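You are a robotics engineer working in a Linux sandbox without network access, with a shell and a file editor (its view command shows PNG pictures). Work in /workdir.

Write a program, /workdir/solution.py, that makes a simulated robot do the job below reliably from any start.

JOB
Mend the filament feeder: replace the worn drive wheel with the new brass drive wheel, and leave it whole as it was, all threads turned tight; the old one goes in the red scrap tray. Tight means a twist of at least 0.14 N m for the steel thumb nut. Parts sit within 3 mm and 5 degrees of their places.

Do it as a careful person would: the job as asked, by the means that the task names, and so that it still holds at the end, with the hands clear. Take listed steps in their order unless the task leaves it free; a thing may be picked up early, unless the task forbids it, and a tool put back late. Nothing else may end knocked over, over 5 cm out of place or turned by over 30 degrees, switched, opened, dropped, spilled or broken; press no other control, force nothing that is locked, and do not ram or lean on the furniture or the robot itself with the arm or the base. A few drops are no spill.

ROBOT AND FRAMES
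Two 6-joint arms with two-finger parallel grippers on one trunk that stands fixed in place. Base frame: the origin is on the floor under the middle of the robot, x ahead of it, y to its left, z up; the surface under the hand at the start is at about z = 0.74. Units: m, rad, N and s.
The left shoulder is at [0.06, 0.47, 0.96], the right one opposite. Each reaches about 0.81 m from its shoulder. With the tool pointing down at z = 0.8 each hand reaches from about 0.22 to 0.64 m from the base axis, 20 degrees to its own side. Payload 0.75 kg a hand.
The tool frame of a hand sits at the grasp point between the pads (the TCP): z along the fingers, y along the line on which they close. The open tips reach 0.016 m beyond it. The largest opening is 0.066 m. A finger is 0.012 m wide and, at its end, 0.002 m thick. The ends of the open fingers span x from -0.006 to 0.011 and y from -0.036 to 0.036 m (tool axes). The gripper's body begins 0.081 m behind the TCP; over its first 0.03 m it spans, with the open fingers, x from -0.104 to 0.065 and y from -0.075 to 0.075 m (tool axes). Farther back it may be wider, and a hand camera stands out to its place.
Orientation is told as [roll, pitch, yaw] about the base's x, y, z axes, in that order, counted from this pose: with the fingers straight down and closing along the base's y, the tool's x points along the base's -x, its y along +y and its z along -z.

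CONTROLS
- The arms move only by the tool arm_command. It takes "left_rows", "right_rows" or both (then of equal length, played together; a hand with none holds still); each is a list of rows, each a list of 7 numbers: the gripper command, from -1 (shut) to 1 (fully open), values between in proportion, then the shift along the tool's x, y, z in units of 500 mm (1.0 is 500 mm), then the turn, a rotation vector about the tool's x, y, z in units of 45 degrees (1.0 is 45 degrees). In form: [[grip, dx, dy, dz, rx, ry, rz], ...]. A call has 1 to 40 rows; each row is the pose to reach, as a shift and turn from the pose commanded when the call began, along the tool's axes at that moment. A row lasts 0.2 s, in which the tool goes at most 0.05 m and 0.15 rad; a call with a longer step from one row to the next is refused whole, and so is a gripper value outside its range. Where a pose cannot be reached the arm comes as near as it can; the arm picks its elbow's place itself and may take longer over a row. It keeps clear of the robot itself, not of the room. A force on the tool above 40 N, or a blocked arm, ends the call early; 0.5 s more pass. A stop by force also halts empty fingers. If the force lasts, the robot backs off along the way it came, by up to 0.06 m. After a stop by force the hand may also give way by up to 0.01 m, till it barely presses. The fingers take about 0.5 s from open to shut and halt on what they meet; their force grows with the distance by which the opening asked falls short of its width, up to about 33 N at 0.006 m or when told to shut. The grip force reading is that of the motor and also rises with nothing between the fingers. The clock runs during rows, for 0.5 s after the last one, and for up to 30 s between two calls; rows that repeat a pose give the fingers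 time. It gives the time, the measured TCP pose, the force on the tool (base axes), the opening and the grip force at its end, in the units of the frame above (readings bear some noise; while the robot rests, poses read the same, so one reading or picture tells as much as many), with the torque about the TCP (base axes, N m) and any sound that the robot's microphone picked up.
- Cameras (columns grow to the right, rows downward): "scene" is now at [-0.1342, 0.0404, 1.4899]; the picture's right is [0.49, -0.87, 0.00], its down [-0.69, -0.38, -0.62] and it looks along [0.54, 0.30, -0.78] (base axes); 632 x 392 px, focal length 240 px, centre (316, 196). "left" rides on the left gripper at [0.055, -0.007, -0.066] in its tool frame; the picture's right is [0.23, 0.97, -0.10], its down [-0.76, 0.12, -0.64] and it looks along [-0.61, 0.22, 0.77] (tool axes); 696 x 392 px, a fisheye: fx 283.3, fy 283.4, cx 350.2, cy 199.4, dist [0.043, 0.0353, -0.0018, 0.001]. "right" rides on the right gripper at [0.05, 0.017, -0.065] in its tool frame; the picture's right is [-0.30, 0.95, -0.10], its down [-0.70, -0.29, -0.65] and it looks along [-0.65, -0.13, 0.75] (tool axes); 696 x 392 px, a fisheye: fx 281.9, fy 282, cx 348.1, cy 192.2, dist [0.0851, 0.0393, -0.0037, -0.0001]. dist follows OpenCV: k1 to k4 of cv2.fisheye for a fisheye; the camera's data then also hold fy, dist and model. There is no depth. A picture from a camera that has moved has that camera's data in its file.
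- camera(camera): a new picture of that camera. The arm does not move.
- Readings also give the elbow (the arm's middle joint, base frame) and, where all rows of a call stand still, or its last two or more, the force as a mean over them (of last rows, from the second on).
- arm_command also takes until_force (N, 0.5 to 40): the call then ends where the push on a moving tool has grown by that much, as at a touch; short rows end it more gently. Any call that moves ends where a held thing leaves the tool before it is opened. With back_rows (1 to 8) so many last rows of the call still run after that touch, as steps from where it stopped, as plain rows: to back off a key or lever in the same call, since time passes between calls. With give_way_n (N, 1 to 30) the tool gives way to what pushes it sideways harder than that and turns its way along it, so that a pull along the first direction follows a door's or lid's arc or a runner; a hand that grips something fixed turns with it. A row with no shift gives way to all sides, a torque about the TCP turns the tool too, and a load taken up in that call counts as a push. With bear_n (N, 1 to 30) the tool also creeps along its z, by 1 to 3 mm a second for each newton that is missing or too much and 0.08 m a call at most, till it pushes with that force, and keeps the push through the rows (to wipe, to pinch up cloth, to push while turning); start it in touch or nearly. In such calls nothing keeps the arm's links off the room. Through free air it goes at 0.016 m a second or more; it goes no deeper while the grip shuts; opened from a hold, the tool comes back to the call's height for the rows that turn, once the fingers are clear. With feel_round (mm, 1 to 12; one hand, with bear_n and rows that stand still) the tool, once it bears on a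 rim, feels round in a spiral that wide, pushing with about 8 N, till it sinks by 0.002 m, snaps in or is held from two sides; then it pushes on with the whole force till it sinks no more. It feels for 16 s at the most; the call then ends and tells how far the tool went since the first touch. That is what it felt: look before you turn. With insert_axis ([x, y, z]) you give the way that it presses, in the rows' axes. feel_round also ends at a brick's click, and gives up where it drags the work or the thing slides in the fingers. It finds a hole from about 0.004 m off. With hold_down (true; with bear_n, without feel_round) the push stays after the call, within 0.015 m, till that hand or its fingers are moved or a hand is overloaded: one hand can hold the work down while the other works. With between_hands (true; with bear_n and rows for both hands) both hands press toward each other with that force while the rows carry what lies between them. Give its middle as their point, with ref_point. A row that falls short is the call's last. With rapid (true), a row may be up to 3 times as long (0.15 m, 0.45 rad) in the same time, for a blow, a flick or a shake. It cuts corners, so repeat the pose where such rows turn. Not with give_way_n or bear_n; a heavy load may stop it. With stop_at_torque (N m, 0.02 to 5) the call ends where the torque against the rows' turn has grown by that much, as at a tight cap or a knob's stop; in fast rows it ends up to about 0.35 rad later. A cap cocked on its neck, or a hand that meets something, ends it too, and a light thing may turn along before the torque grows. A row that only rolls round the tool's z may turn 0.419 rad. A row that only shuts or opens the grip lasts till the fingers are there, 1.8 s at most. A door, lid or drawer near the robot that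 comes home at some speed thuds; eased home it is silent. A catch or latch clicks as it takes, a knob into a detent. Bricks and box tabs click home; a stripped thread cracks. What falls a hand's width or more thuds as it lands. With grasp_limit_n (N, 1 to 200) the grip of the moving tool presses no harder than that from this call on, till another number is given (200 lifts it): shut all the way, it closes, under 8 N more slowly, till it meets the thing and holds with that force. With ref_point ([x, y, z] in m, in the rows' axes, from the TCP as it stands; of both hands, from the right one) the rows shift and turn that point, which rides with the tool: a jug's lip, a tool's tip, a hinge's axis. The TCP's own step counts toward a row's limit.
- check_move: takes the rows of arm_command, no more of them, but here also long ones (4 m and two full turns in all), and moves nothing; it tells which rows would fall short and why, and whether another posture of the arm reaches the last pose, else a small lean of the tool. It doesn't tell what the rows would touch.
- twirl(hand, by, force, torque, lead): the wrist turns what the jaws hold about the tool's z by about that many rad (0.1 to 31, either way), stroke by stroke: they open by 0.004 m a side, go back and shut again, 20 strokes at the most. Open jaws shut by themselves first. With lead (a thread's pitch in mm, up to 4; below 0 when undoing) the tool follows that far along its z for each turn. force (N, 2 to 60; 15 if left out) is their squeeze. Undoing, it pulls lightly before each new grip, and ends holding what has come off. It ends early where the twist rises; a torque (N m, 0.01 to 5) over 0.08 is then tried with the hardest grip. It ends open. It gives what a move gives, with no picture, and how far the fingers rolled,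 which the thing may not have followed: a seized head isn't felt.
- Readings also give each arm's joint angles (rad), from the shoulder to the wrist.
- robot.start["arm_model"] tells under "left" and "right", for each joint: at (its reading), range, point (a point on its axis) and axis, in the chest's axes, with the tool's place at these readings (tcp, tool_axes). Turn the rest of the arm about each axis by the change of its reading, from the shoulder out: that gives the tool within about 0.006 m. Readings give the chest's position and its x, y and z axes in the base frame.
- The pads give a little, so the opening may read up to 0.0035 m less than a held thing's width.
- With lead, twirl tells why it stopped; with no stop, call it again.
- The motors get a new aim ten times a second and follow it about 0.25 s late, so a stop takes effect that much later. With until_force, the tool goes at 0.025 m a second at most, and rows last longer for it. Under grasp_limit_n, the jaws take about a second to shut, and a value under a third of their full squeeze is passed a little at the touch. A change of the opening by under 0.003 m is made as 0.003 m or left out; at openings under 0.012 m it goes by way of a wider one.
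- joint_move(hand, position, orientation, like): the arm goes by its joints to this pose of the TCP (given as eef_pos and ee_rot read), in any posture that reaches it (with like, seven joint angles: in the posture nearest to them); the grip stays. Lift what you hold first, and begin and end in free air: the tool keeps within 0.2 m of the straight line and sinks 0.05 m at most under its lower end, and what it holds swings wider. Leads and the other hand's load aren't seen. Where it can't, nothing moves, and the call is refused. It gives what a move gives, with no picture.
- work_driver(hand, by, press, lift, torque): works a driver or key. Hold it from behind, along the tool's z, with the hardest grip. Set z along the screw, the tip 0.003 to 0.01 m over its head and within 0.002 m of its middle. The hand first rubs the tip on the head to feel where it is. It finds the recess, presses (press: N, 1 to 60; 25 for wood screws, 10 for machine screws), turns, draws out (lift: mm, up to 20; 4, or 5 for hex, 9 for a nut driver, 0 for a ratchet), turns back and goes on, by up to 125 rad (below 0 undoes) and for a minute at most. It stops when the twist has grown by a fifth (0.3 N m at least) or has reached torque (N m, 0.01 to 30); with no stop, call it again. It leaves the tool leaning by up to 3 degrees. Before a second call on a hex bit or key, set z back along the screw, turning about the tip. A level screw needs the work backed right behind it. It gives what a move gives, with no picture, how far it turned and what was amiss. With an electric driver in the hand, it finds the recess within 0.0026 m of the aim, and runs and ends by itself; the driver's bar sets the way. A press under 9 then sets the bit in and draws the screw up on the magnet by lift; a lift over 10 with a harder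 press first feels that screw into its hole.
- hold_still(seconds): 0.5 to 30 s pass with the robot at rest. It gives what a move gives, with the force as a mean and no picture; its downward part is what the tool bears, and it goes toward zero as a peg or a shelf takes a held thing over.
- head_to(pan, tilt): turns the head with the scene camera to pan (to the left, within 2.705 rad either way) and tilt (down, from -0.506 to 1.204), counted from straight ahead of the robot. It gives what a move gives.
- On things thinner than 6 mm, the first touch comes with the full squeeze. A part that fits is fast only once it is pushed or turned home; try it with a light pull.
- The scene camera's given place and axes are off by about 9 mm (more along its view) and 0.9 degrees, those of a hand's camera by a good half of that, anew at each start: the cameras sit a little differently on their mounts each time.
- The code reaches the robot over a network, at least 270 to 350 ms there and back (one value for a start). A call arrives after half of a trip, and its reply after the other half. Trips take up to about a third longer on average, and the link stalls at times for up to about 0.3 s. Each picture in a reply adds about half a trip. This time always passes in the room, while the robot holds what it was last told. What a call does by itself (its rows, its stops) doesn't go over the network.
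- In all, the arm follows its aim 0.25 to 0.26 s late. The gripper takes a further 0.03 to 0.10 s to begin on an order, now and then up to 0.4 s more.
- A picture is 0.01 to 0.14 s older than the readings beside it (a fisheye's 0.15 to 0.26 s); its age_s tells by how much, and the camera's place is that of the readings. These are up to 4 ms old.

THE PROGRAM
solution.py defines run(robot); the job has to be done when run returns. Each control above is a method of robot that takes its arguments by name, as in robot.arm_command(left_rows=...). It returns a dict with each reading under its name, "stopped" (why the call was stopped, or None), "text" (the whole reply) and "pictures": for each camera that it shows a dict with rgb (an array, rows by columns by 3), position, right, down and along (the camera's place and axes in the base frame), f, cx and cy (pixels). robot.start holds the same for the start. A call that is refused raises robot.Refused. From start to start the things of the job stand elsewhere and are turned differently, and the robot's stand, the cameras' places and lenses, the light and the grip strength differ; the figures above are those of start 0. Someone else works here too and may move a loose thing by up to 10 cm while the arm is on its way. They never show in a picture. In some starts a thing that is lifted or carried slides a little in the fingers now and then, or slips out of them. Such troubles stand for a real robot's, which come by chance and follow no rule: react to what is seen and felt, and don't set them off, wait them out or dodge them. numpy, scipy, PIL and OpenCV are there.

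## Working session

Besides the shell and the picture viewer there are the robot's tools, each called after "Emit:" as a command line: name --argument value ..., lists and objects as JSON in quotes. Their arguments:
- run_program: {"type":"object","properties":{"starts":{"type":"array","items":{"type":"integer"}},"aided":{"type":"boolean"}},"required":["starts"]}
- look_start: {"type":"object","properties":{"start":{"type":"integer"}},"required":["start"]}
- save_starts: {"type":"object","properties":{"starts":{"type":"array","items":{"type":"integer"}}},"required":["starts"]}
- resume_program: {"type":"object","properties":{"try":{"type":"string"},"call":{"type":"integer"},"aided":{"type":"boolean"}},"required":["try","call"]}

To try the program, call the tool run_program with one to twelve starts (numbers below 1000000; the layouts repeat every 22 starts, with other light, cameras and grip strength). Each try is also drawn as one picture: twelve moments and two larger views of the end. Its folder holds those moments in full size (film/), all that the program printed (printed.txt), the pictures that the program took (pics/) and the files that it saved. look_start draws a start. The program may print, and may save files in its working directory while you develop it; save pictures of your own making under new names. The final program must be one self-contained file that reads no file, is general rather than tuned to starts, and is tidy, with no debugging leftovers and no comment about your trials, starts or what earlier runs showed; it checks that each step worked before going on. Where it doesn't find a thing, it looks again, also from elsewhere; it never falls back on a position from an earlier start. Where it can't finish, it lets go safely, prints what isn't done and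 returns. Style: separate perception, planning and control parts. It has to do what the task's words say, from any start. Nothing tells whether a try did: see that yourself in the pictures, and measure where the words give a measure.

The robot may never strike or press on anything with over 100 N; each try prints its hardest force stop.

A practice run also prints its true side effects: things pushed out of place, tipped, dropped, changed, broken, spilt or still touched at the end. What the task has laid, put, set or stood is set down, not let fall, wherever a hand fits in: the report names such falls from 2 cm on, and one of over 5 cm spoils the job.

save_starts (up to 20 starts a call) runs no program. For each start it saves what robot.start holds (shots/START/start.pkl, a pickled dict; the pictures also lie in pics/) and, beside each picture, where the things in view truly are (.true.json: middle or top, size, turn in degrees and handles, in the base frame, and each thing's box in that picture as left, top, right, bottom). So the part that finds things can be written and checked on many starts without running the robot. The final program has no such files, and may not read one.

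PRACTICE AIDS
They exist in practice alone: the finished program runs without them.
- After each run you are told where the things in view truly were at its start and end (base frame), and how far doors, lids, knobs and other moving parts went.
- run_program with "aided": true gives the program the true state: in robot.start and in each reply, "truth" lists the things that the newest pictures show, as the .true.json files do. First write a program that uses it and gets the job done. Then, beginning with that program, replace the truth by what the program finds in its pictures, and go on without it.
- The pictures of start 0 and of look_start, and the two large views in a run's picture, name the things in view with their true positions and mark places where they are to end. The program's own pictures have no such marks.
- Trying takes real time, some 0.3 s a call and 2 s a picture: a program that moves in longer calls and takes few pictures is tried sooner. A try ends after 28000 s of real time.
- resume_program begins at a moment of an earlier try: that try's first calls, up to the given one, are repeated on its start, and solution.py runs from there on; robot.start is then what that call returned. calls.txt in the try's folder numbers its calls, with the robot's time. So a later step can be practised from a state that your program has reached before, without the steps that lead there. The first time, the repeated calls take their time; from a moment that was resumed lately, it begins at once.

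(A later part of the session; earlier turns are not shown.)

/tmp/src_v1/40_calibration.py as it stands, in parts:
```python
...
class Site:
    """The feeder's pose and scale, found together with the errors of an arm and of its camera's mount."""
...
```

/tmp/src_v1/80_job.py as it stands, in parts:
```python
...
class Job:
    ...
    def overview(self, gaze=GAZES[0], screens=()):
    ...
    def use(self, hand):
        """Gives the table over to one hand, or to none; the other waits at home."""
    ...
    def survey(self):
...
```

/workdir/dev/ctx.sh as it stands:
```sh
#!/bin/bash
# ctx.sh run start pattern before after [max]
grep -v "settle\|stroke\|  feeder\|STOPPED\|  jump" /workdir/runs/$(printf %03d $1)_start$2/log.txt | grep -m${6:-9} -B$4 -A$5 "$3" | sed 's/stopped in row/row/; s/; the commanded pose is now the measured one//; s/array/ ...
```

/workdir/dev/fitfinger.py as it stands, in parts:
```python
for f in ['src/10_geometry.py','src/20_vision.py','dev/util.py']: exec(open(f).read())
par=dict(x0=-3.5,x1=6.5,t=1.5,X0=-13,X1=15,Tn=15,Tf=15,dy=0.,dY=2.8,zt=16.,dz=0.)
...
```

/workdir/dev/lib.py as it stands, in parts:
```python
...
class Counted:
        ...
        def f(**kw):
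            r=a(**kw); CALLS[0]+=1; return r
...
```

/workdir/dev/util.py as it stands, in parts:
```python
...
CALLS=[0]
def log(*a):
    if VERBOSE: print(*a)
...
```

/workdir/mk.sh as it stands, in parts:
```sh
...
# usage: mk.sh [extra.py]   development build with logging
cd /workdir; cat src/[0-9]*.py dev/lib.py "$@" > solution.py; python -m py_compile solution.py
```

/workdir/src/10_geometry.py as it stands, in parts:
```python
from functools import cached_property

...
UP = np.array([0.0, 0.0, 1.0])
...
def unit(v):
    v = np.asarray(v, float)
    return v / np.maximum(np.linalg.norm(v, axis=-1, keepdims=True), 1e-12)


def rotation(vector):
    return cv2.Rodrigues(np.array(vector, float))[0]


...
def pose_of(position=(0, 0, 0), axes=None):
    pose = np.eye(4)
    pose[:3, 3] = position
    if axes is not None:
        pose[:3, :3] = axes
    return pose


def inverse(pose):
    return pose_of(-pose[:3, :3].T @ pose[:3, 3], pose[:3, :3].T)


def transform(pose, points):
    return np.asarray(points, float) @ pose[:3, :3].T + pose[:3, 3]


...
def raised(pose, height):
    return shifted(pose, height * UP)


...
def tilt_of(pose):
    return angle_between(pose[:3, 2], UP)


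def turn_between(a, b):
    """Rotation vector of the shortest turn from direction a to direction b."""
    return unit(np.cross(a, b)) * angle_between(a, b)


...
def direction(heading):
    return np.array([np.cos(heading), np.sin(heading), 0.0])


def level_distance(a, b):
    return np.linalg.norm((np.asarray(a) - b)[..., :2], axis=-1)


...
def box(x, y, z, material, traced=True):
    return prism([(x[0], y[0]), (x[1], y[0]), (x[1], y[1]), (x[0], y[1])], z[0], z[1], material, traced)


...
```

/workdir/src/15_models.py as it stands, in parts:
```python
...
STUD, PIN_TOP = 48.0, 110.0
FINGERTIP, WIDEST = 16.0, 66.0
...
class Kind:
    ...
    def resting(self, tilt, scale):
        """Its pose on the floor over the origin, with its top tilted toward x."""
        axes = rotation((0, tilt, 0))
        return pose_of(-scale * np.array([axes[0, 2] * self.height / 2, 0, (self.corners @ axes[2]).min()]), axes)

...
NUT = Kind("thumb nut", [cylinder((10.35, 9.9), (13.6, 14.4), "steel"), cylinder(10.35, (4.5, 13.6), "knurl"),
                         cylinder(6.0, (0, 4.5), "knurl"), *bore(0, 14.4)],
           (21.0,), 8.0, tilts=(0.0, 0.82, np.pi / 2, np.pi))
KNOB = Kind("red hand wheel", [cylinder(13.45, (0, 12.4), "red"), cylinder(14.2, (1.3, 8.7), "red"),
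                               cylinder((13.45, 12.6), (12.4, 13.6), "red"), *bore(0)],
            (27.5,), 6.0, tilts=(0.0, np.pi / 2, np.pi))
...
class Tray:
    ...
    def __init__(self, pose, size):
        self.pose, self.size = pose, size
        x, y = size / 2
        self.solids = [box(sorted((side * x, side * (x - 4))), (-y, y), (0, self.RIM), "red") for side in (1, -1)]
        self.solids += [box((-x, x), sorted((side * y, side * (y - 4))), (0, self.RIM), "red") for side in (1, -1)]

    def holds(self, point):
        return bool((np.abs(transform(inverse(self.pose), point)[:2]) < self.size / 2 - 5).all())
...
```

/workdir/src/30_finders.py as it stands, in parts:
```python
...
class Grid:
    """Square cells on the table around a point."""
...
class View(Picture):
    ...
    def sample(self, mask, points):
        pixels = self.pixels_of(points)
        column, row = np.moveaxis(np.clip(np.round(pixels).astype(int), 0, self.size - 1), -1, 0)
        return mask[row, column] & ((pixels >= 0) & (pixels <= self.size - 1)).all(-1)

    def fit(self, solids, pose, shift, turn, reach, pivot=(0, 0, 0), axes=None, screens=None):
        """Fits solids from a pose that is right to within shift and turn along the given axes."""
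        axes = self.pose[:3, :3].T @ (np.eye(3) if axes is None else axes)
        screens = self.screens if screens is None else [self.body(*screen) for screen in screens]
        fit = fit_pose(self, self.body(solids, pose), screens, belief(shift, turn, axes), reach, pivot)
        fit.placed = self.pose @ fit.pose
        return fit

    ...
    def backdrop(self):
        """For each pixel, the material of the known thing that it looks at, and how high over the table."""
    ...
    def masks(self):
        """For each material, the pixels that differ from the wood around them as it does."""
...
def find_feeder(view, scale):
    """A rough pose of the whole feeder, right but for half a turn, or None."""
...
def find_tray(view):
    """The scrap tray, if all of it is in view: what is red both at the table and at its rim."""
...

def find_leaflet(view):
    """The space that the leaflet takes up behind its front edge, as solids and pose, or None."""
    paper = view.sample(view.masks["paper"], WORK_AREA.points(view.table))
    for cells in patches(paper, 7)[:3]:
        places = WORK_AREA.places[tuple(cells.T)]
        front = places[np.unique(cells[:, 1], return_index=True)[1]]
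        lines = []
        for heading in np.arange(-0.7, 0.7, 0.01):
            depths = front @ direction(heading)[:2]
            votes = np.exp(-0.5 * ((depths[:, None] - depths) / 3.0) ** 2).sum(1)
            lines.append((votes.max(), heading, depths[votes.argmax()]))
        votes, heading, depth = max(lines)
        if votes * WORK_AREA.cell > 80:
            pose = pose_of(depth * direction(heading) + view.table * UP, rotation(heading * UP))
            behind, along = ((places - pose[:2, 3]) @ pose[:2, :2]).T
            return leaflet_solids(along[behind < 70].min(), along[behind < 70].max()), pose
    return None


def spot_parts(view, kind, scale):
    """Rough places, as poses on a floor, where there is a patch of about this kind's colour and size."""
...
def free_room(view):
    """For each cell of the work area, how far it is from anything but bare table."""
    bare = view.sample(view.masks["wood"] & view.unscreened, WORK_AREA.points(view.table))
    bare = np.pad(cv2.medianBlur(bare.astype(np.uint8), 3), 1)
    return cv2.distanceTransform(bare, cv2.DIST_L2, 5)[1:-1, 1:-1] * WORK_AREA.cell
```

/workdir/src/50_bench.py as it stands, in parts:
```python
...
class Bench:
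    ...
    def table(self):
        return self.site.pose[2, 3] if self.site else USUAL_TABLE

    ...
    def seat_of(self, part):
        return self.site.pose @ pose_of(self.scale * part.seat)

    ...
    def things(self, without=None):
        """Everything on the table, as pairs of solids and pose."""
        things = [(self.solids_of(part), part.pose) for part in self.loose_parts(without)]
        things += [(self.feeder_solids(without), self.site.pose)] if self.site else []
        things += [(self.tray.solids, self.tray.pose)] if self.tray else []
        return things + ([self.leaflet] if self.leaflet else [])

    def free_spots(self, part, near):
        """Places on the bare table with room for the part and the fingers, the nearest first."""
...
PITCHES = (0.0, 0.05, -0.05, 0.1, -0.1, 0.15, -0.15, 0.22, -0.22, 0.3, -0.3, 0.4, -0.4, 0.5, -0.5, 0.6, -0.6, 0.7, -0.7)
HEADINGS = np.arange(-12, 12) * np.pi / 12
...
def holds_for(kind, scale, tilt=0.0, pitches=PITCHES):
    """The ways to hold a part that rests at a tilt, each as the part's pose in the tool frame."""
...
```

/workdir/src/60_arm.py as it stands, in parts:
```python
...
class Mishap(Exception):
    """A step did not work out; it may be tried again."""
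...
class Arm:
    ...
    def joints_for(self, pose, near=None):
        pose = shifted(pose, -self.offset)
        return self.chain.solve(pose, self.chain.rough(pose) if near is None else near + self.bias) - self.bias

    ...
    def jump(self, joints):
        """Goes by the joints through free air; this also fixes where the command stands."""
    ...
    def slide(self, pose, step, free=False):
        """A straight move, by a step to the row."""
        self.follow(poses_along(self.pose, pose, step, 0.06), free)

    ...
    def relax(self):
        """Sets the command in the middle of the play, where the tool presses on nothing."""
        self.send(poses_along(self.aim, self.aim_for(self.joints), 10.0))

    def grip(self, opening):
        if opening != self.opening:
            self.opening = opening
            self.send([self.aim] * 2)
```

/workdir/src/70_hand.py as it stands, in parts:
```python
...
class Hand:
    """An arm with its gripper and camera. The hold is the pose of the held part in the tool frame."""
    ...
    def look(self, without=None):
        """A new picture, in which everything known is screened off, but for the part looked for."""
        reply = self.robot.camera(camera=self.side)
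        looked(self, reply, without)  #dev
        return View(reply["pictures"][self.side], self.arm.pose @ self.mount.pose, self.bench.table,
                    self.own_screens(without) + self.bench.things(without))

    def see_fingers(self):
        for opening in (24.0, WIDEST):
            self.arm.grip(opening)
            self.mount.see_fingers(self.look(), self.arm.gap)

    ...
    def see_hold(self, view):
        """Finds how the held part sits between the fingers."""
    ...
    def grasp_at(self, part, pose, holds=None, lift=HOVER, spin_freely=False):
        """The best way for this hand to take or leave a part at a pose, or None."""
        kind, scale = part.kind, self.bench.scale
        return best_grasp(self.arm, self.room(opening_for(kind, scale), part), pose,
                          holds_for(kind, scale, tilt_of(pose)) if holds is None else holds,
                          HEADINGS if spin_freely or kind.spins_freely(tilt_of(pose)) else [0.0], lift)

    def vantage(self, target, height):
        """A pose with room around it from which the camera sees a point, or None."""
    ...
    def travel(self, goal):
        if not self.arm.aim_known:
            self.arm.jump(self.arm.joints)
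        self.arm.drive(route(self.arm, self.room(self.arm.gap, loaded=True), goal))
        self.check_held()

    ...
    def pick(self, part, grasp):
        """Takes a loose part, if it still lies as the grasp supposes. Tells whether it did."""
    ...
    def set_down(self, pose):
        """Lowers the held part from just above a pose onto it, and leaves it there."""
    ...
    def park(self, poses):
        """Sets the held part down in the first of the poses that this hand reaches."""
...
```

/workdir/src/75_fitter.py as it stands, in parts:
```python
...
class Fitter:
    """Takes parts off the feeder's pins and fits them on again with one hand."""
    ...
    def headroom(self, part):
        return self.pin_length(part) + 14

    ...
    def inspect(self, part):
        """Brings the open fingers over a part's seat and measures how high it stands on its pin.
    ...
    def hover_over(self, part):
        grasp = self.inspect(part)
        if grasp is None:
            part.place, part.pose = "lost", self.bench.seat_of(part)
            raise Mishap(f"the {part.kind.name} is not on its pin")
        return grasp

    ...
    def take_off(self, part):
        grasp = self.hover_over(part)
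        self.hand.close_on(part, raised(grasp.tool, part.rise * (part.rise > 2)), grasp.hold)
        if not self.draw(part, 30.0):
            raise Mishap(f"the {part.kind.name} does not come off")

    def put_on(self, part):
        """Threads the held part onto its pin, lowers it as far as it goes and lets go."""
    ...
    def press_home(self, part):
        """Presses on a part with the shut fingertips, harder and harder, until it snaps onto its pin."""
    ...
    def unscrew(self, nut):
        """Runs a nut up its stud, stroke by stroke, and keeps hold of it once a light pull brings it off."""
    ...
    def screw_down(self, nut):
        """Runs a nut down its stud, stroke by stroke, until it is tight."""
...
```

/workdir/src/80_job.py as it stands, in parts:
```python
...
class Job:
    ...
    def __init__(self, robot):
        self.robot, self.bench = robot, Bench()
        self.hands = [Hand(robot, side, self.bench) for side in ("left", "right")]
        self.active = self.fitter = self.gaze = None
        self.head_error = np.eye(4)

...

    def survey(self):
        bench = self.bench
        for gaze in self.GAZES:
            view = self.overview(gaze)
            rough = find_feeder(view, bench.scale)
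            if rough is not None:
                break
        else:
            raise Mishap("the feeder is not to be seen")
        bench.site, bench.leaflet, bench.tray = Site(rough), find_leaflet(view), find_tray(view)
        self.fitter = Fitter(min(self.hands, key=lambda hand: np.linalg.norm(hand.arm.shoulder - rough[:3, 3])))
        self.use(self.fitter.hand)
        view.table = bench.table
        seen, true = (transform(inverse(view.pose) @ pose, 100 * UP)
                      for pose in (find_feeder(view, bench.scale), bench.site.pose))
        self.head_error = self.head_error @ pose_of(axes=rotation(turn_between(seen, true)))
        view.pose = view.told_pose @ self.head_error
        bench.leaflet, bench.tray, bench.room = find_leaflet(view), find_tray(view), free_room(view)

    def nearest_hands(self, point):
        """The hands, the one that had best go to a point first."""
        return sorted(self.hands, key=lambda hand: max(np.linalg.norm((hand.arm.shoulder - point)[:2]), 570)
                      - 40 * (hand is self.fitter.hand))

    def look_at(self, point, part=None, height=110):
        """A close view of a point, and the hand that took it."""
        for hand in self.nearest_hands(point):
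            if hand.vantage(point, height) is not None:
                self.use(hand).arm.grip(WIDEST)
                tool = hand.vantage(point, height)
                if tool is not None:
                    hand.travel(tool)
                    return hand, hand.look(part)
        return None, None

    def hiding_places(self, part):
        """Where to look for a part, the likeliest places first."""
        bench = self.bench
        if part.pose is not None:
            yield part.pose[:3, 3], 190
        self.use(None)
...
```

```bash
cd /workdir && python - <<'E'
def sub(path, old, new, count=1):
    s=open(path).read()
    assert old in s, (path, old[:60])
    open(path,'w').write(s.replace(old,new,count))
def between(path,a,b,new):
    s=open(path).read(); i=s.index(a); j=s.index(b,i) if b else len(s)
    open(path,'w').write(s[:i]+new+s[j:])
open('dev/ed.py','w').write('''def sub(path, old, new, count=1):
    s=open(path).read()
    assert old in s, (path, old[:60])
    open(path,'w').write(s.replace(old,new,count))
def between(path,a,b,new):
    s=open(path).read(); i=s.index(a); j=s.index(b,i) if b else len(s)
    open(path,'w').write(s[:i]+new+s[j:])
G,M,V,F,C,B,A,H,T,J=['/workdir/src/'+n+'.py' for n in '10_geometry 15_models 20_vision 30_finders 40_calibration 50_bench 60_arm 70_hand 75_fitter 80_job'.split()]
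''')
m='src/15_models.py'
sub(m,'''(0, self.RIM), "red") for side in (1, -1)]

''','''(0, self.RIM), "red") for side in (1, -1)]
        self.solids += [box((-x, x), (-y, y), (0, self.FLOOR), "tray")]

''')
j='src/80_job.py'
between(j,'    def survey(',None,'''    def survey(self):
        """Finds the feeder, the leaflet, the tray and the free room on the table."""
        bench = self.bench
        self.use(None)
        for gaze in self.GAZES:
            view = self.overview(gaze)
            rough = find_feeder(view, bench.scale)
            if rough is not None:
                break
        else:
            raise Mishap("the feeder is not to be seen")
        bench.site, bench.leaflet, bench.tray = Site(rough), find_leaflet(view), find_tray(view)
        self.fitter = Fitter(min(self.hands, key=lambda hand: level_distance(hand.arm.shoulder, rough[:3, 3])))
        self.use(self.fitter.hand)
        view.table = bench.table
        better = find_feeder(view, bench.scale)
        seen, true = (transform(inverse(view.pose) @ pose, 100 * UP)
                      for pose in (rough if better is None else better, bench.site.pose))
        self.head_error = self.head_error @ pose_of(axes=rotation(turn_between(seen, true)))
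        view.pose = view.told_pose @ self.head_error
        bench.leaflet, bench.tray, bench.room = find_leaflet(view), find_tray(view), free_room(view)

    def find_tray_again(self):
        bench = self.bench
        self.use(None)
        for gaze in self.GAZES:
            bench.tray = find_tray(self.overview(gaze))
            if bench.tray:
                return
        raise Mishap("the scrap tray is not to be seen")

    def look_at(self, point, part, height):
        """A view of a point from above, and the hand that took it; the fitter's hand goes first."""
        for hand in sorted(self.hands, key=lambda hand: max(level_distance(hand.arm.shoulder, point), 570)
                           - 40 * (hand is self.fitter.hand)):
            if hand.vantage(point, height) is not None:
                self.use(hand).arm.grip(WIDEST)
                tool = hand.vantage(point, height)
                if tool is not None:
                    hand.travel(tool)
                    return hand, hand.look(part)
        return None, None

    def wide_views(self, part):
        """Views in which a lost part may show, the likeliest first."""
        bench, feeder = self.bench, self.bench.site.pose[:3, 3]
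        if part.pose is not None:
            yield self.look_at(np.r_[part.pose[:2, 3], bench.table], part, 190)[1]
        self.use(None)
        yield self.overview(self.GAZES[0], bench.things(part))
        for heading in HEADINGS[::4]:
            yield self.look_at(feeder + 95 * direction(heading), part, 130)[1]
        for gaze in self.GAZES[1:]:
            self.use(None)
            yield self.overview(gaze, bench.things(part))
        for point in sorted(Grid(feeder[:2], (120, 480), 240).points(bench.table).reshape(-1, 3),
                            key=lambda point: level_distance(point, feeder)):
            yield self.look_at(point, part, 190)[1]

    def search(self, part):
        """Looks for a lost part, and takes a close look at whatever might be it."""
        last = (self.bench.site.pose if part.pose is None else part.pose)[:3, 3]
        if part.pose is not None and level_distance(last, self.bench.seat_of(part)[:3, 3]) < 12:
            if self.use(self.fitter.hand) and self.fitter.inspect(part):
                return
        tried = []
        for view in filter(None, self.wide_views(part)):
            points = [place[:3, 3] for place in spot_parts(view, part.kind, self.bench.scale)]
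            points = [point for point in points if all(level_distance(point, other) > 15 for other in tried)]
            log('  maybe', np.round(points).tolist())  #dev
            for point in sorted(points, key=lambda point: level_distance(point, last) + 3 * point[2])[:3]:
                tried.append(point)
                hand, close = self.look_at(point, part, 70)
                if hand and hand.spot(part, close, point):
                    return
        raise Mishap(f"the {part.kind.name} is nowhere to be seen")

    def rests_for(self, part, tilt, hand, holds):
        """Poses on free spots from which a hand can take a part again in one of the holds."""
        feeder = self.bench.site.pose[:3, 3]
        near = feeder + 130 * unit((hand.arm.shoulder - feeder) * (1, 1, 0))
        for spot in self.bench.free_spots(part, near):
            if 300 < level_distance(spot, hand.arm.shoulder) < 570:
                pose = pose_of(spot) @ part.kind.resting(tilt, self.bench.scale)
                grasp = hand.grasp_at(part, pose, holds, spin_freely=True)
                if grasp:
                    yield grasp.tool @ grasp.hold

    def handiest(self, part, pose, lift=Hand.HOVER):
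        """The hand that gets at a part in a pose most easily, and its grasp."""
        options = [(hand, hand.grasp_at(part, pose, lift=lift)) for hand in self.hands]
        options = [(hand, grasp) for hand, grasp in options if grasp]
        if not options:
            raise Mishap(f"no hand gets at the place of the {part.kind.name}")
        return min(options, key=lambda option: option[1].cost + 3 * (option[0] is not self.fitter.hand))

    def fetch(self, part, hand, goal, lift):
        """Gets a part into a hand so that it can be put at a goal.

        A part that the hand cannot take that way is first moved to a free spot, by either hand. One that
        has fallen over is tipped up: taken with the hand leaning one way and set down with it leaning the other.
        """
        wanted = hand.grasp_at(part, goal, lift=lift)
        if wanted is None:
            raise Mishap(f"the place for the {part.kind.name} cannot be reached")
        for _ in range(16):
            if part.place == "lost":
                self.search(part)
            if part.place == "feeder":
                raise Mishap(f"the {part.kind.name} has fallen onto its pin")
            grasp = hand.held is part and hand.grasp_at(part, goal, [hand.hold], lift)
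            if grasp and grasp.cost < wanted.cost + 6:
                return grasp
            tilt = part.tilt
            lean = min(max(PITCHES), tilt / 2) if abs(tilt - tilt_of(goal)) > 0.3 else 0.0
            holds = holds_for(part.kind, self.bench.scale, tilt, [-lean]) if lean else [wanted.hold]
            log('  fetch', part.place, 'tilt %.2f lean %.2f' % (tilt, lean))  #dev
            if part.place == "hand":
                self.active.park(self.rests_for(part, tilt, hand, holds))
                continue
            grasp = hand.grasp_at(part, part.pose, holds)
            if grasp is None:
                helper, grasp = self.handiest(part, part.pose)
                self.use(helper).pick(part, grasp)
            elif self.use(hand).pick(part, grasp) and lean:
                hand.park(self.rests_for(part, tilt - 2 * lean, hand, [hand.hold]))
        raise Mishap(f"the {part.kind.name} could not be taken the right way")

    def remove(self, part):
        if part.place == "lost":
            self.search(part)
        if part.place == "feeder":
            self.use(self.fitter.hand)
            if part.kind is NUT:
                self.fitter.unscrew(part)
            else:
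                self.fitter.take_off(part)

    def lay_aside(self, part):
        """Takes a part off the feeder and sets it down on the table."""
        self.remove(part)
        if part.place == "loose" and part.pose[2, 3] > self.bench.table + 40:
            helper, grasp = self.handiest(part, part.pose)
            if not self.use(helper).pick(part, grasp):
                raise Mishap(f"the {part.kind.name} still lies on the feeder")
        if part.place == "hand":
            self.active.park(self.rests_for(part, part.tilt, self.active, [self.active.hold]))

    def scrap(self, part):
        """Takes a part off the feeder and sets it down in the tray."""
        bench = self.bench
        self.remove(part)
        if bench.tray is None:
            self.find_tray_again()
        if part.place == "hand" or not bench.tray.holds(part.pose[:3, 3]):
            goal = raised(bench.tray.pose, Tray.FLOOR) @ part.kind.resting(part.tilt, bench.scale)
            hand = self.handiest(part, goal, 45)[0]
            grasp = self.fetch(part, hand, goal, 45)
            hand.travel(raised(grasp.tool, 45))
            view = hand.look(part)
            hand.see_hold(view)
            self.check_tray(view, goal)
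            hand.set_down(grasp.tool @ grasp.hold)
            view = hand.look(part)
            if not hand.spot(part, view, goal[:3, 3]) or not bench.tray.holds(part.pose[:3, 3]):
                bench.tray = None
                raise Mishap(f"the {part.kind.name} is not to be seen in the tray")
            self.check_tray(view, goal)

    def check_tray(self, view, goal):
        if not is_red_around(view, np.r_[goal[:2, 3], self.bench.table + Tray.FLOOR]):
            self.bench.tray = None
            raise Mishap("the scrap tray is no longer where it stood")

    def install(self, part):
        """Puts a part on its pin, makes it fast and checks that it sits down on its seat."""
        fitter = self.fitter
        if part.place == "lost":
            self.search(part)
        if part.place != "feeder":
            fitter.arm.heard = ""
            self.fetch(part, fitter.hand, self.bench.seat_of(part), fitter.headroom(part))
            fitter.put_on(part)
        if part.kind is NUT:
            fitter.screw_down(part)
        if part.kind is KNOB:
            fitter.press_home(part)
        fitter.hover_over(part)
        if part.rise > 3.0:
            self.remove(part)
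            raise Mishap(f"the {part.kind.name} did not sit down on its seat")
        part.rise = 0.0

    def recover(self):
        """After a mishap, brings the working hand back into free air."""
        hand = self.active
        if hand is None:
            return
        if hand.held and hand.arm.gap < 4:
            hand.held.pose = pose_of(np.r_[(hand.arm.pose @ hand.hold)[:2, 3], self.bench.table])
            hand.held.place, hand.held = "lost", None
        hand.arm.relax()
        if not hand.held:
            hand.arm.grip(min(WIDEST, max(hand.arm.opening, hand.arm.gap + 12)))
        rise = self.bench.table + self.bench.scale * PIN_TOP + 45 - hand.arm.pose[2, 3]
        if rise > 0:
            hand.arm.slide(raised(hand.arm.pose, min(rise, 70)), 6.0, free=True)

    def attempt(self, step, *parts):
        """Does a step, and after a mishap takes it up again from what is then seen. Tells whether it got done."""
        for _ in range(self.ATTEMPTS):
            try:
                log('STEP', step.__name__, [p.kind.name for p in parts], 'call', CALLS[0])  #dev
                step(*parts)
                return True
            except Mishap as mishap:
                log('MISHAP', mishap, 'call', CALLS[0])  #dev
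                self.trouble = mishap
                with suppress(Mishap):
                    self.recover()
        return False

    def get_ready(self):
        for hand in self.hands:
            hand.arm.jump(hand.arm.joints_for(hand.home))
            hand.see_fingers()

    def stand_clear(self):
        """Sets down what a hand still holds, and takes the hands away."""
        hand = self.active
        if hand and hand.held:
            hand.park(self.rests_for(hand.held, hand.held.tilt, hand, [hand.hold]))
        self.use(None)

    def steps(self):
        bench = self.bench
        steps = [("get the hands ready", self.get_ready), ("find the feeder", self.survey),
                 ("find the brass drive wheel", self.search, bench.new)]
        steps += [(f"take off the {part.kind.name}", self.lay_aside, part)
                  for part in (bench.knob, *bench.nuts, bench.cover, bench.gear)]
        steps += [("put the worn drive wheel in the scrap tray", self.scrap, bench.worn)]
        return steps + [(f"fit the {part.kind.name}", self.install, part)
                        for part in (bench.new, bench.gear, bench.cover, *bench.nuts, bench.knob)]

    def run(self):
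        steps = self.steps()
        while steps and self.attempt(*steps[0][1:]):
            steps.pop(0)
        if steps:
            print(f"Stopped because {self.trouble}. Not done: {'; '.join(step[0] for step in steps)}.")
        else:
            print("The feeder is whole again with the brass drive wheel, and the worn one is in the scrap tray.")
        self.attempt(self.stand_clear)


def run(robot):
    Job(robot).run()
''')
sub(j,'''    GAZES = ''','''    ATTEMPTS = 8
    GAZES = ''')
sub(j,'self.active = self.fitter = self.gaze = None','self.active = self.fitter = self.gaze = self.trouble = None')
sub('src/10_geometry.py','from functools','from contextlib import suppress\nfrom functools')
sub('src/30_finders.py','def find_leaflet','''def is_red_around(view, point):
    """Whether a point lies well inside the tray, as far as the fingers leave it in sight."""
    ring = point + 20 * np.array([direction(heading) for heading in HEADINGS])
    shown = view.sample(view.backdrop[0] != "finger", ring)
    log('  red', shown.sum(), view.sample(view.masks["red"], ring)[shown].sum())  #dev
    return view.sample(view.masks["red"], ring)[shown].sum() > max(0.6 * shown.sum(), 4)


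def find_leaflet''')
open('dev/lib.py','a').write('''_C=[]
def cand(kind,guess=None,fit=None,col=None,exp=None):
    if fit is not None: _C.append((fit.support+col,'%s%s t%.0f s%.2f/%d c%.2f'%('*'*exp,fit.placed[:3,3].round(),np.degrees(tilt_of(guess)),fit.support,fit.count,col))); return
    log('    cand',' | '.join(c[1] for c in sorted(_C,reverse=True)[:3])); _C.clear()
def guarded(f):
    def g(robot):
        import traceback
        try: f(Counted(robot))
        except BaseException as e:
            log(traceback.format_exc()); print('EXC',repr(e)[:200])
            if not isinstance(e,Exception): raise
    return g
run=guarded(run)
''')
open('dev/util.py','a').write('''def cand(*a): pass
''')
E
./mk.sh; sed -n '/def see_fingers(self):/,/^$/p' src/70_hand.py
```

```text
    def see_fingers(self):
        for opening in (24.0, WIDEST):
            self.arm.grip(opening)
            self.mount.see_fingers(self.look(), self.arm.gap)
```

Emit:
run_program --starts '[9,7]' --aided true

```text
start 9: the program ran to its end; ended at 2025 s after 967 calls; force stops 0; side effects: none; picture: runs/025_start9/film.png
truly, at the start (base frame, m): brass drive wheel middle [0.43, 0.181, 0.744], turned -87.0 degrees; feeder cover middle [0.516, 0.094, 0.825], turned -89.0 degrees; steel thumb nut middle [0.515, 0.139, 0.835], turned -89.0 degrees; steel thumb nut middle [0.517, 0.049, 0.836], turned 89.0 degrees; red hand wheel middle [0.516, 0.094, 0.836], turned -89.0 degrees; scrap top [0.477, -0.214, 0.738], turned 51.0 degrees; red scrap tray middle [0.477, -0.214, 0.746], turned 51.0 degrees; leaflet middle [0.716, 0.051, 0.861], turned -100.0 degrees
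truly, at the end (base frame, m): brass drive wheel middle [0.515, 0.094, 0.795], turned -105.0 degrees; white gear middle [0.516, 0.094, 0.813], turned -97.0 degrees; feeder cover middle [0.516, 0.094, 0.825], turned -89.0 degrees; steel thumb nut middle [0.515, 0.139, 0.835], turned -115.0 degrees; steel thumb nut middle [0.517, 0.049, 0.835], turned -157.0 degrees; red hand wheel middle [0.516, 0.094, 0.836], turned -88.0 degrees; worn drive wheel middle [0.486, -0.21, 0.748], turned -143.0 degrees; scrap top [0.477, -0.214, 0.738], turned 51.0 degrees; red scrap tray middle [0.477, -0.214, 0.746], turned 51.0 degrees
The feeder is whole again with the brass drive wheel, and the worn one is in the scrap tray.

start 7: the program ran to its end; ended at 1428 s after 662 calls; force stops 0; side effects: none; picture: runs/025_start7/film.png
truly, at the start (base frame, m): brass drive wheel middle [0.541, -0.205, 0.76], turned 65.0 degrees; feeder cover middle [0.486, 0.078, 0.841], turned -83.0 degrees; steel thumb nut middle [0.481, 0.123, 0.853], turned 47.0 degrees; steel thumb nut middle [0.492, 0.033, 0.853], turned 83.0 degrees; red hand wheel middle [0.486, 0.078, 0.853], turned -83.0 degrees; scrap top [0.381, -0.047, 0.754], turned 46.0 degrees; red scrap tray middle [0.381, -0.047, 0.762], turned 46.0 degrees; leaflet middle [0.65, 0.085, 0.881], turned -83.0 degrees
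truly, at the end (base frame, m): feeder cover middle [0.487, 0.078, 0.841], turned -83.0 degrees; steel thumb nut middle [0.481, 0.123, 0.852], turned -155.0 degrees; steel thumb nut middle [0.492, 0.033, 0.852], turned -123.0 degrees; red hand wheel middle [0.486, 0.078, 0.853], turned -83.0 degrees; worn drive wheel middle [0.379, -0.05, 0.764], turned -90.0 degrees; scrap top [0.381, -0.047, 0.754], turned 46.0 degrees; red scrap tray middle [0.381, -0.047, 0.762], turned 46.0 degrees
The feeder is whole again with the brass drive wheel, and the worn one is in the scrap tray.
```

```bash
cd /workdir; grep -h "MISHAP\|STEP\|straddle\|twist\| stop \|press\|thread\|seated\|closing\|on seat\|red " runs/025_start9/log.txt | tr -s ' ' | cut -c1-130
```

```text
STEP get_ready [] call 0
STEP survey [] call 10
STEP search ['brass drive wheel'] call 25
STEP lay_aside ['red hand wheel'] call 31
 on seat red hand wheel [-0.09 0.11 0.34] sup 0.93 n 67 col 0.99 lean 0.15 roll 0.07
 closing red hand wheel [-0.74 0.07 0.46] lean 0.15 roll 0.07 slack 33
 gripped red hand wheel gap 24.5 [-0.61 -0.05 0.46]
STEP lay_aside ['thumb nut'] call 46
 on seat thumb nut [-0.28 -0.19 0.41] sup 0.94 n 46 col 0.96 lean 0.00 roll -0.13
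 straddle pitch 0.00 slack 32
STEP lay_aside ['thumb nut'] call 120
 on seat thumb nut [-0.1 0.07 0.77] sup 0.93 n 53 col 0.99 lean 0.30 roll 0.01
 straddle pitch 0.38 slack 19
STEP lay_aside ['cover'] call 255
 on seat cover [ 0.05 -0.01 0.09] sup 1.00 n 129 col 0.98 lean 0.22 roll 0.95
 closing cover [ 0.69 -0.16 0.23] lean 0.21 roll 0.95 slack 30
STEP lay_aside ['white gear'] call 274
 on seat white gear [-0.36 0.19 0.78] sup 0.94 n 48 col 1.00 lean 0.15 roll 0.36
 closing white gear [-0.24 0.43 -0.49] lean 0.15 roll 0.36 slack 34
STEP scrap ['worn drive wheel'] call 289
 on seat worn drive wheel [0.01 0.19 0.98] sup 1.00 n 35 col 0.76 lean 0.22 roll 0.67
 closing worn drive wheel [-0.31 -0.26 -0.53] lean 0.22 roll 0.69 slack 44
 closing worn drive wheel [-0.42 -0.31 -0.95] lean 0.00 roll -0.21 slack 23
 red 24 20
 red 24 24
STEP install ['brass drive wheel'] call 326
 closing brass drive wheel [-0.1 0.45 -0.07] lean 0.22 roll 0.15 slack 173
 STOPPED stopped in row 5 (left hand): the held thing left the tool; the commanded pose is now the measured one call 335
MISHAP a move was stopped (stopped in row 5 (left hand): the held thing left the tool; the commanded pose is now the measured one)
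STEP install ['brass drive wheel'] call 337
 closing brass drive wheel [ 0.57 -0.56 0.54] lean 0.22 roll 1.40 slack 125
 closing brass drive wheel [ 0.46 -0.24 -0.19] lean 0.70 roll -0.19 slack 118
 closing brass drive wheel [-0.22 -0.28 0.07] lean 0.10 roll 0.08 slack 211
 thread (0, 0) [ 1.91 -1.08 -1.74] [ 1.4 -0.8 9. ] lean 0.23 slack 45
 thread (0, 0) [ 2.02 -1.32 -1.75] [ 3.4 -1.5 11.7] lean 0.24 slack 37
 thread (0, 0) [ 1.89 -1.46 -1.77] [ 3.6 -1.6 11.6] lean 0.24 slack 38
 thread (1.3, 0) [2.06 0.11 0.15] [ 2.9 0. 12.5] lean 0.24 slack 39
 thread (-1.3, 0) [ 2.09 -1.06 -1.93] [ 0.2 -0.9 9.5] lean 0.24 slack 38
 thread (0, 1.3) [ 1.88 -1.39 -1.52] [ 1.2 -0.5 11.7] lean 0.24 slack 38
 thread (0, -1.3) [ 1.81 -1.31 -1.94] [ 4.2 -2. 10.5] lean 0.24 slack 40
 thread (2.6, 0) [ 1.78 3.6 -0.41] [ 1.2 0.5 13.9] lean 0.24 slack 40
 thread (-2.6, 0) [ 1.54 -2.52 2.33] [-1.7 2.4 10. ] lean 0.24 slack 37
MISHAP the brass drive wheel does not go onto its pin call 452
STEP install ['brass drive wheel'] call 454
 thread (0, 0) [ 1.68 -1.36 -2.01] [ 4.1 -2.2 12.5] lean 0.24 slack 39
 thread (0, 0) [ 2.8 -1.57 -1.81] [ 6.2 -3.1 8.6] lean 0.24 slack 39
 thread (0, 0) [ 2.12 -1.63 -2.19] [ 2. -0.3 10.7] lean 0.24 slack 39
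 thread (1.3, 0) [1.68 0.5 0.13] [-1. 1.4 9.1] lean 0.24 slack 40
 thread (-1.3, 0) [ 1.69 -1.33 -2.01] [ 3.3 -1.5 8.9] lean 0.24 slack 38
 seated [ 1.19 -6.1 1.15] [ 2.3 -1.8 4. ]
 on seat brass drive wheel [-0.08 0.1 0.67] sup 1.00 n 35 col 0.72 lean 0.22 roll 0.67
STEP install ['white gear'] call 505
 closing white gear [-0.41 0.7 0.41] lean 0.15 roll 0.10 slack 176
 thread (0, 0) [-0.24 -0.21 -6.54] [ 0. -0.3 1.9] lean 0.14 slack 33
 seated [ 0.18 -0.13 0.06] [-1. 0. 4.7]
 on seat white gear [-0.02 0.11 0.68] sup 0.90 n 47 col 1.00 lean 0.15 roll 0.36
STEP install ['cover'] call 528
 closing cover [0.01 0.06 0.96] lean 0.22 roll -0.20 slack 143
 STOPPED stopped in row 5 (left hand): the held thing left the tool; the commanded pose is now the measured one call 536
MISHAP a move was stopped (stopped in row 5 (left hand): the held thing left the tool; the commanded pose is now the measured one)
STEP install ['cover'] call 539
 closing cover [ 0.29 -0.29 0.58] lean 0.22 roll 0.06 slack 141
 thread (0, 0) [-0.18 -0.03 -9.33] [-0.4 0.5 1.7] lean 0.23 slack 32
 seated [ 0.39 -0.15 0.19] [0.5 0. 5.6]
 on seat cover [ 0.06 -0.07 -0.03] sup 1.00 n 128 col 0.97 lean 0.22 roll 0.95
STEP install ['thumb nut'] call 570
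 closing thumb nut [ 0.64 -0.37 1.3 ] lean 0.00 roll 1.82 slack 104
 thread (0, 0) [-0.08 -0.29 -3.27] [-1.3 1.9 9.6] lean 0.01 slack 27
 seated [ 0.18 -0.47 5.05] [-3.9 2.9 9.7]
 on seat thumb nut [-0.18 -0.04 5.04] sup 0.98 n 51 col 0.98 lean 0.00 roll -0.13
 straddle pitch 0.00 slack 30
 STOPPED stopped in row 4 (left hand): the torque grew by the amount asked; the commanded pose is now the measured one call 656
 stop stopped in row 4 (left hand): the torque grew by the amount asked; the commanded pose is now the measured one [-0.09 0.05 -0
 twist [-0.02 -0.21 0.16] -1.616 -0.16
 twist [-0.06 -0.18 0.2 ] -1.587 -0.20
 twist [ 0. -0.11 0.22] -1.550 -0.22
 twist [-0.13 -0.16 0.25] -1.522 -0.25
 twist [ 0.06 -0.08 0.24] -1.496 -0.24
 twist [ 0. -0.05 0.25] -1.461 -0.25
 twist [-0.09 0.05 0.27] -1.436 -0.27
 twist [-0.03 0.07 0.23] -1.407 -0.23
 twist [0.02 0.08 0.22] -1.374 -0.22
 twist [-0.11 -0.06 0.29] -1.344 -0.29
 on seat thumb nut [-0.29 -0.06 -0.19] sup 0.92 n 47 col 0.95 lean 0.00 roll -0.14
STEP install ['thumb nut'] call 672
 closing thumb nut [ 0.48 -0.32 0.16] lean 0.30 roll -0.15 slack 247
 thread (0, 0) [ 0.25 -0.07 -3.63] [-3.1 3.2 9. ] lean 0.30 slack 33
 seated [ 0.25 -0.07 4.77] [-3.3 4.3 8.7]
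 on seat thumb nut [0.05 0.1 5.09] sup 0.87 n 47 col 0.99 lean 0.30 roll 0.02
 straddle pitch 0.38 slack 19
 STOPPED stopped in row 14 (left hand): the torque grew by the amount asked; the commanded pose is now the measured one call 861
 stop stopped in row 14 (left hand): the torque grew by the amount asked; the commanded pose is now the measured one [ 0.08 -0.05 
 twist [-0.12 0.27 0.09] 0.588 -0.19
 twist [-0.01 0.46 0.07] 0.621 -0.23
 twist [-0.01 0.54 0.07] 0.649 -0.25
 twist [-0.18 0.35 0.09] 0.677 -0.23
 twist [0.02 0.51 0.02] 0.707 -0.19
 twist [-0.05 0.52 0.1 ] 0.742 -0.28
 twist [0.09 0.56 0.11] 0.768 -0.28
 twist [0.06 0.55 0.09] 0.796 -0.27
 twist [0.11 0.51 0.08] 0.834 -0.24
 twist [-0.01 0.56 0.23] 0.859 -0.41
MISHAP a nut did not get tight call 874
STEP install ['thumb nut'] call 876
 on seat thumb nut [-0.04 0.14 -0.06] sup 0.93 n 51 col 1.00 lean 0.30 roll 0.02
 straddle pitch 0.38 slack 18
 STOPPED stopped in row 13 (left hand): the torque grew by the amount asked; the commanded pose is now the measured one call 886
 stop stopped in row 13 (left hand): the torque grew by the amount asked; the commanded pose is now the measured one [ 0.05 0.13 -
 twist [-0.11 0.07 0.19] 0.447 -0.22
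 twist [-0.1 0.29 0.12] 0.478 -0.22
 twist [-0.11 0.28 0.13] 0.515 -0.23
 twist [-0.1 0.32 0.16] 0.543 -0.27
 twist [-0.19 0.28 0.16] 0.569 -0.27
 twist [-0.13 0.35 0.16] 0.599 -0.29
 twist [-0.06 0.44 0.12] 0.632 -0.27
 twist [-0.14 0.34 0.21] 0.661 -0.33
 twist [-0.07 0.4 0.15] 0.693 -0.28
 twist [-0.16 0.37 0.19] 0.716 -0.33
MISHAP a nut did not get tight call 899
STEP install ['thumb nut'] call 901
 on seat thumb nut [-0.04 0.16 -0.13] sup 0.85 n 47 col 1.00 lean 0.30 roll 0.02
 straddle pitch 0.38 slack 19
 STOPPED stopped in row 6 (left hand): the torque grew by the amount asked; the commanded pose is now the measured one call 917
 stop stopped in row 6 (left hand): the torque grew by the amount asked; the commanded pose is now the measured one [-0.11 -0.1 -0
 twist [-0.14 0.01 0.24] -0.578 -0.27
 twist [-0.27 0.06 0.22] -0.548 -0.31
 twist [-0.25 0.16 0.22] -0.520 -0.31
 twist [-0.23 0.04 0.24] -0.489 -0.31
 twist [-0.34 0.03 0.24] -0.461 -0.34
 twist [-0.38 0. 0.2 ] -0.435 -0.32
 twist [-0.35 0.04 0.2 ] -0.396 -0.31
 twist [-0.36 0.13 0.22] -0.372 -0.35
 twist [-0.28 0.18 0.22] -0.339 -0.32
 twist [-0.27 0.1 0.25] -0.311 -0.34
 on seat thumb nut [-0.07 0.08 -0.14] sup 0.93 n 52 col 0.99 lean 0.30 roll 0.01
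STEP install ['red hand wheel'] call 933
 closing red hand wheel [ 0.4 -0.39 0. ] lean 0.15 roll 0.01 slack 212
 gripped red hand wheel gap 24.5 [ 1.13 -2.02 0.32]
 thread (0, 0) [-0.11 -0.22 -6.46] [-1.1 0.9 7.4] lean 0.16 slack 32
 seated [-0.14 -0.26 0.95] [-7.1 4.9 7.2]
 on seat red hand wheel [-0.21 0.22 1.1 ] sup 0.95 n 70 col 0.99 lean 0.15 roll 0.07
 press [ 1. -0.7 2.54] [-7.6 6.4 1.8] 
 press [ 1.72 -1.37 2.66] [-4.3 3.3 4.2] 
 press [ 2.72 -2.15 2.39] [ 2.4 -1.1 10.9] 
 press [ 2.71 -2.21 2.33] [ 0.3 0. 13.1] 
 press [ 2.73 -2.17 2.43] [-0.7 1.3 14.7] 
 press [ 3.08 -2.43 2.54] [-4.6 3.6 16.8] 
 press [ 4.53 -3.75 1.31] [-1.3 0.9 15.9] heard: snap
 on seat red hand wheel [-0.31 0.05 0.44] sup 0.99 n 68 col 0.99 lean 0.15 roll 0.07
STEP stand_clear [] call 966
```

```bash
cd /workdir && dev/ctx.sh 25 9 "STEP install \['brass" 0 32 2 | cut -c1-200 | head -48; grep "seated\|thread\|MISHAP\|twist\|press\|straddle" runs/025_start7/log.txt | tr -s ' ' | cut -c1-100
```

```text
STEP install ['brass drive wheel'] call 326
 fetch loose tilt 0.00 lean 0.00
 look 32 left call 329 t 752 true [431. 181. 743.] tilt 0
 cand [432. 181. 733.] t0 s1.00/68 c1.00 | *[432. 180. 733.] t0 s0.99/68 c1.00 | [425. 184. 743.] t99 s0.76/52 c0.99
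 closing brass drive wheel [-0.1 0.45 -0.07] lean 0.22 roll 0.15 slack 173
 gripped brass drive wheel gap 11.8 [0.14 0.03 0.06]
MISHAP a move was stopped (row 5 the held thing left the tool) call 335
STEP install ['brass drive wheel'] call 337
 look 33 left call 341 t 772 true [355. 98. 741.] tilt 99
 maybe [[357.0, 100.0, 733.0], [543.0, 295.0, 733.0]]
 look 34 left call 343 t 775 true [355. 98. 741.] tilt 99
 cand [365. 103. 743.] t99 s0.97/31 c1.00 | [564. 273. 743.] t99 s0.78/7 c0.99 | [555. 253. 743.] t99 s0.68/17 c0.99
 fetch loose tilt 1.72 lean 0.70
 look 35 left call 346 t 784 true [355. 98. 741.] tilt 99
 cand [365. 101. 743.] t99 s0.85/40 c1.00 | [364. 103. 743.] t99 s0.82/37 c1.00 | *[364. 102. 743.] t99 s0.78/36 c1.00
 closing brass drive wheel [ 0.57 -0.56 0.54] lean 0.22 roll 1.40 slack 125
 gripped brass drive wheel gap 15.7 [-0.21 0.27 0.62]
 fetch hand tilt 1.72 lean 0.70
 look 36 left call 352 t 801 true [344. 263. 772.] tilt 99
 hold [([ 0. , 0.4, -0.3, -0.5, 12.6, 5.7]), ([ 0.3, 0.3, -0.9, -0.3, 31.4, 13.1])] ['1.00/36', '0.95/38']
 down [-1.86 1.75 -0.59] [-2.9 0.9 10.2]
 fetch loose tilt 1.72 lean 0.70
 look 37 left call 358 t 813 true [344. 263. 741.] tilt 99
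 cand [336. 267. 743.] t99 s0.97/37 c0.99 | *[336. 267. 743.] t99 s0.92/36 c0.99 | [343. 265. 733.] t0 s0.42/25 c0.95
 closing brass drive wheel [ 0.46 -0.24 -0.19] lean 0.70 roll -0.19 slack 118
 gripped brass drive wheel gap 15.5 [ 0.59 0.04 -0.22]
 look 38 left call 367 t 836 true [344. 248. 775.] tilt 20
 hold [([-0.3, 0.2, 0. , 1.7, 4.4, -3.5]), ([ -0.4, 0.5, 0.9, 6.8, 63.3, -14.8])] ['0.86/25', '0.96/26']
 down [ 2.92 -3.04 1.23] [-4.9 3.1 10.4]
 fetch loose tilt 0.00 lean 0.00
 look 39 left call 374 t 854 true [344. 248. 743.] tilt 0
 cand [346. 248. 733.] t0 s0.94/60 c1.00 | *[344. 249. 735.] t18 s0.50/32 c0.88 | [344. 248. 754.] t180 s0.42/26 c0.96
 closing brass drive wheel [-0.22 -0.28 0.07] lean 0.10 roll 0.08 slack 211
 gripped brass drive wheel gap 11.9 [-0.1 -0.38 0.01]
 look 40 left call 380 t 868 true [515. 99. 860.] tilt 18
 hold [([-1.2, 1.5, -0.6, -4.9, 5.8, 1.3]), ([ 0.5, 0.6, -5.2, 6.1, -91.3, -0.6])] ['0.67/33', '0.59/35']
 thread (0, 0) [ 1.91 -1.08 -1.74] [ 1.4 -0.8 9. ] lean 0.23 slack 45
 look 41 left call 390 t 886 true [514. 99. 858.] tilt 19
 hold [([ 0.3, 0.2, -0.1, 0.6, 9.2, -0.2]), ([ 0.3, 0.2, 0.2, 0.7, 43.4, 0.2])] ['0.64/29', '0.68/30']
 thread (0, 0) [ 2.02 -1.32 -1.75] [ 3.4 -1.5 11.7] lean 0.24 slack 37
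 straddle pitch 0.00 slack 46
 straddle pitch 0.38 slack 25
 thread (0, 0) [ 0.18 0.35 -10.23] [ 2.4 -0.8 2.3] lean 0.16 slack 41
 seated [ 0.34 -0.07 0.01] [0.7 0.5 9.8]
 thread (0, 0) [ 0.48 0.31 -8.11] [-0.6 1.2 1.3] lean 0.15 slack 44
 seated [0.61 0.37 0.48] [-2.2 1.5 5.4]
MISHAP a move was stopped (stopped in row 7 (left hand): the held thing left the tool; the commanded
 thread (0, 0) [ 0.24 0.3 -9.38] [ 1.7 -0.1 1.5] lean 0.15 slack 38
 seated [ 0.74 -0.46 -0.17] [ 1.8 -2.1 11. ]
 thread (0, 0) [-0.85 0.22 -3.39] [-1.6 0.7 8.1] lean 0.01 slack 42
 seated [-0.84 0.28 5.02] [-6.7 4.4 8.3]
 straddle pitch 0.00 slack 45
 twist [-0.05 0.01 0.24] 2.267 -0.24
 twist [-0.02 0.02 0.28] 2.300 -0.28
 twist [0.17 0.06 0.32] 2.332 -0.32
 twist [-0.05 0.06 0.33] 2.356 -0.33
 twist [0.17 0.02 0.34] 2.389 -0.34
 thread (0, 0) [ 1.2 -0.67 -4.92] [ 1.9 -1.3 4.1] lean 0.28 slack 37
 seated [ 1.06 -0.5 3.2 ] [-1.4 3.1 -1.4]
 straddle pitch 0.38 slack 25
 twist [0.02 0.21 0.21] 1.070 -0.27
 twist [0.06 0.33 0.15] 1.096 -0.26
 twist [-0.06 0.32 0.19] 1.117 -0.29
 twist [0. 0.41 0.1 ] 1.157 -0.25
 twist [-0.06 0.46 0.13] 1.176 -0.29
 twist [0.13 0.5 0.13] 1.210 -0.31
 twist [0.1 0.51 0.13] 1.246 -0.31
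 twist [0.28 0.56 0.12] 1.281 -0.33
 twist [0.31 0.59 0.12] 1.304 -0.34
 twist [0. 0.41 0.2 ] 1.333 -0.34
MISHAP a nut did not get tight call 609
 straddle pitch 0.38 slack 25
 twist [-0.07 0.05 0.36] -0.539 -0.37
 thread (0, 0) [ 0.06 -0.28 -5.96] [ 0.1 -0.8 7.3] lean 0.10 slack 32
 seated [ 0.06 -0.28 1.59] [-3. 4.1 7.7]
 press [ 1.58 -1.2 2.01] [-6.9 6.4 1.1] 
 press [ 2.09 -1.76 1.86] [-0.9 1.1 3.5] 
 press [ 2.34 -1.92 1.52] [ 2. -2. 10.7] 
 press [ 2.21 -2.01 1.44] [-0.4 1. 11. ] 
 press [ 2.23 -2.03 1.46] [-0.5 1.6 14.8] 
 press [ 2.44 -2.23 1.44] [-2.7 3.4 16.9] 
 press [ 2.95 -2.6 0.61] [-2.5 3.2 16.6] heard: snap
```

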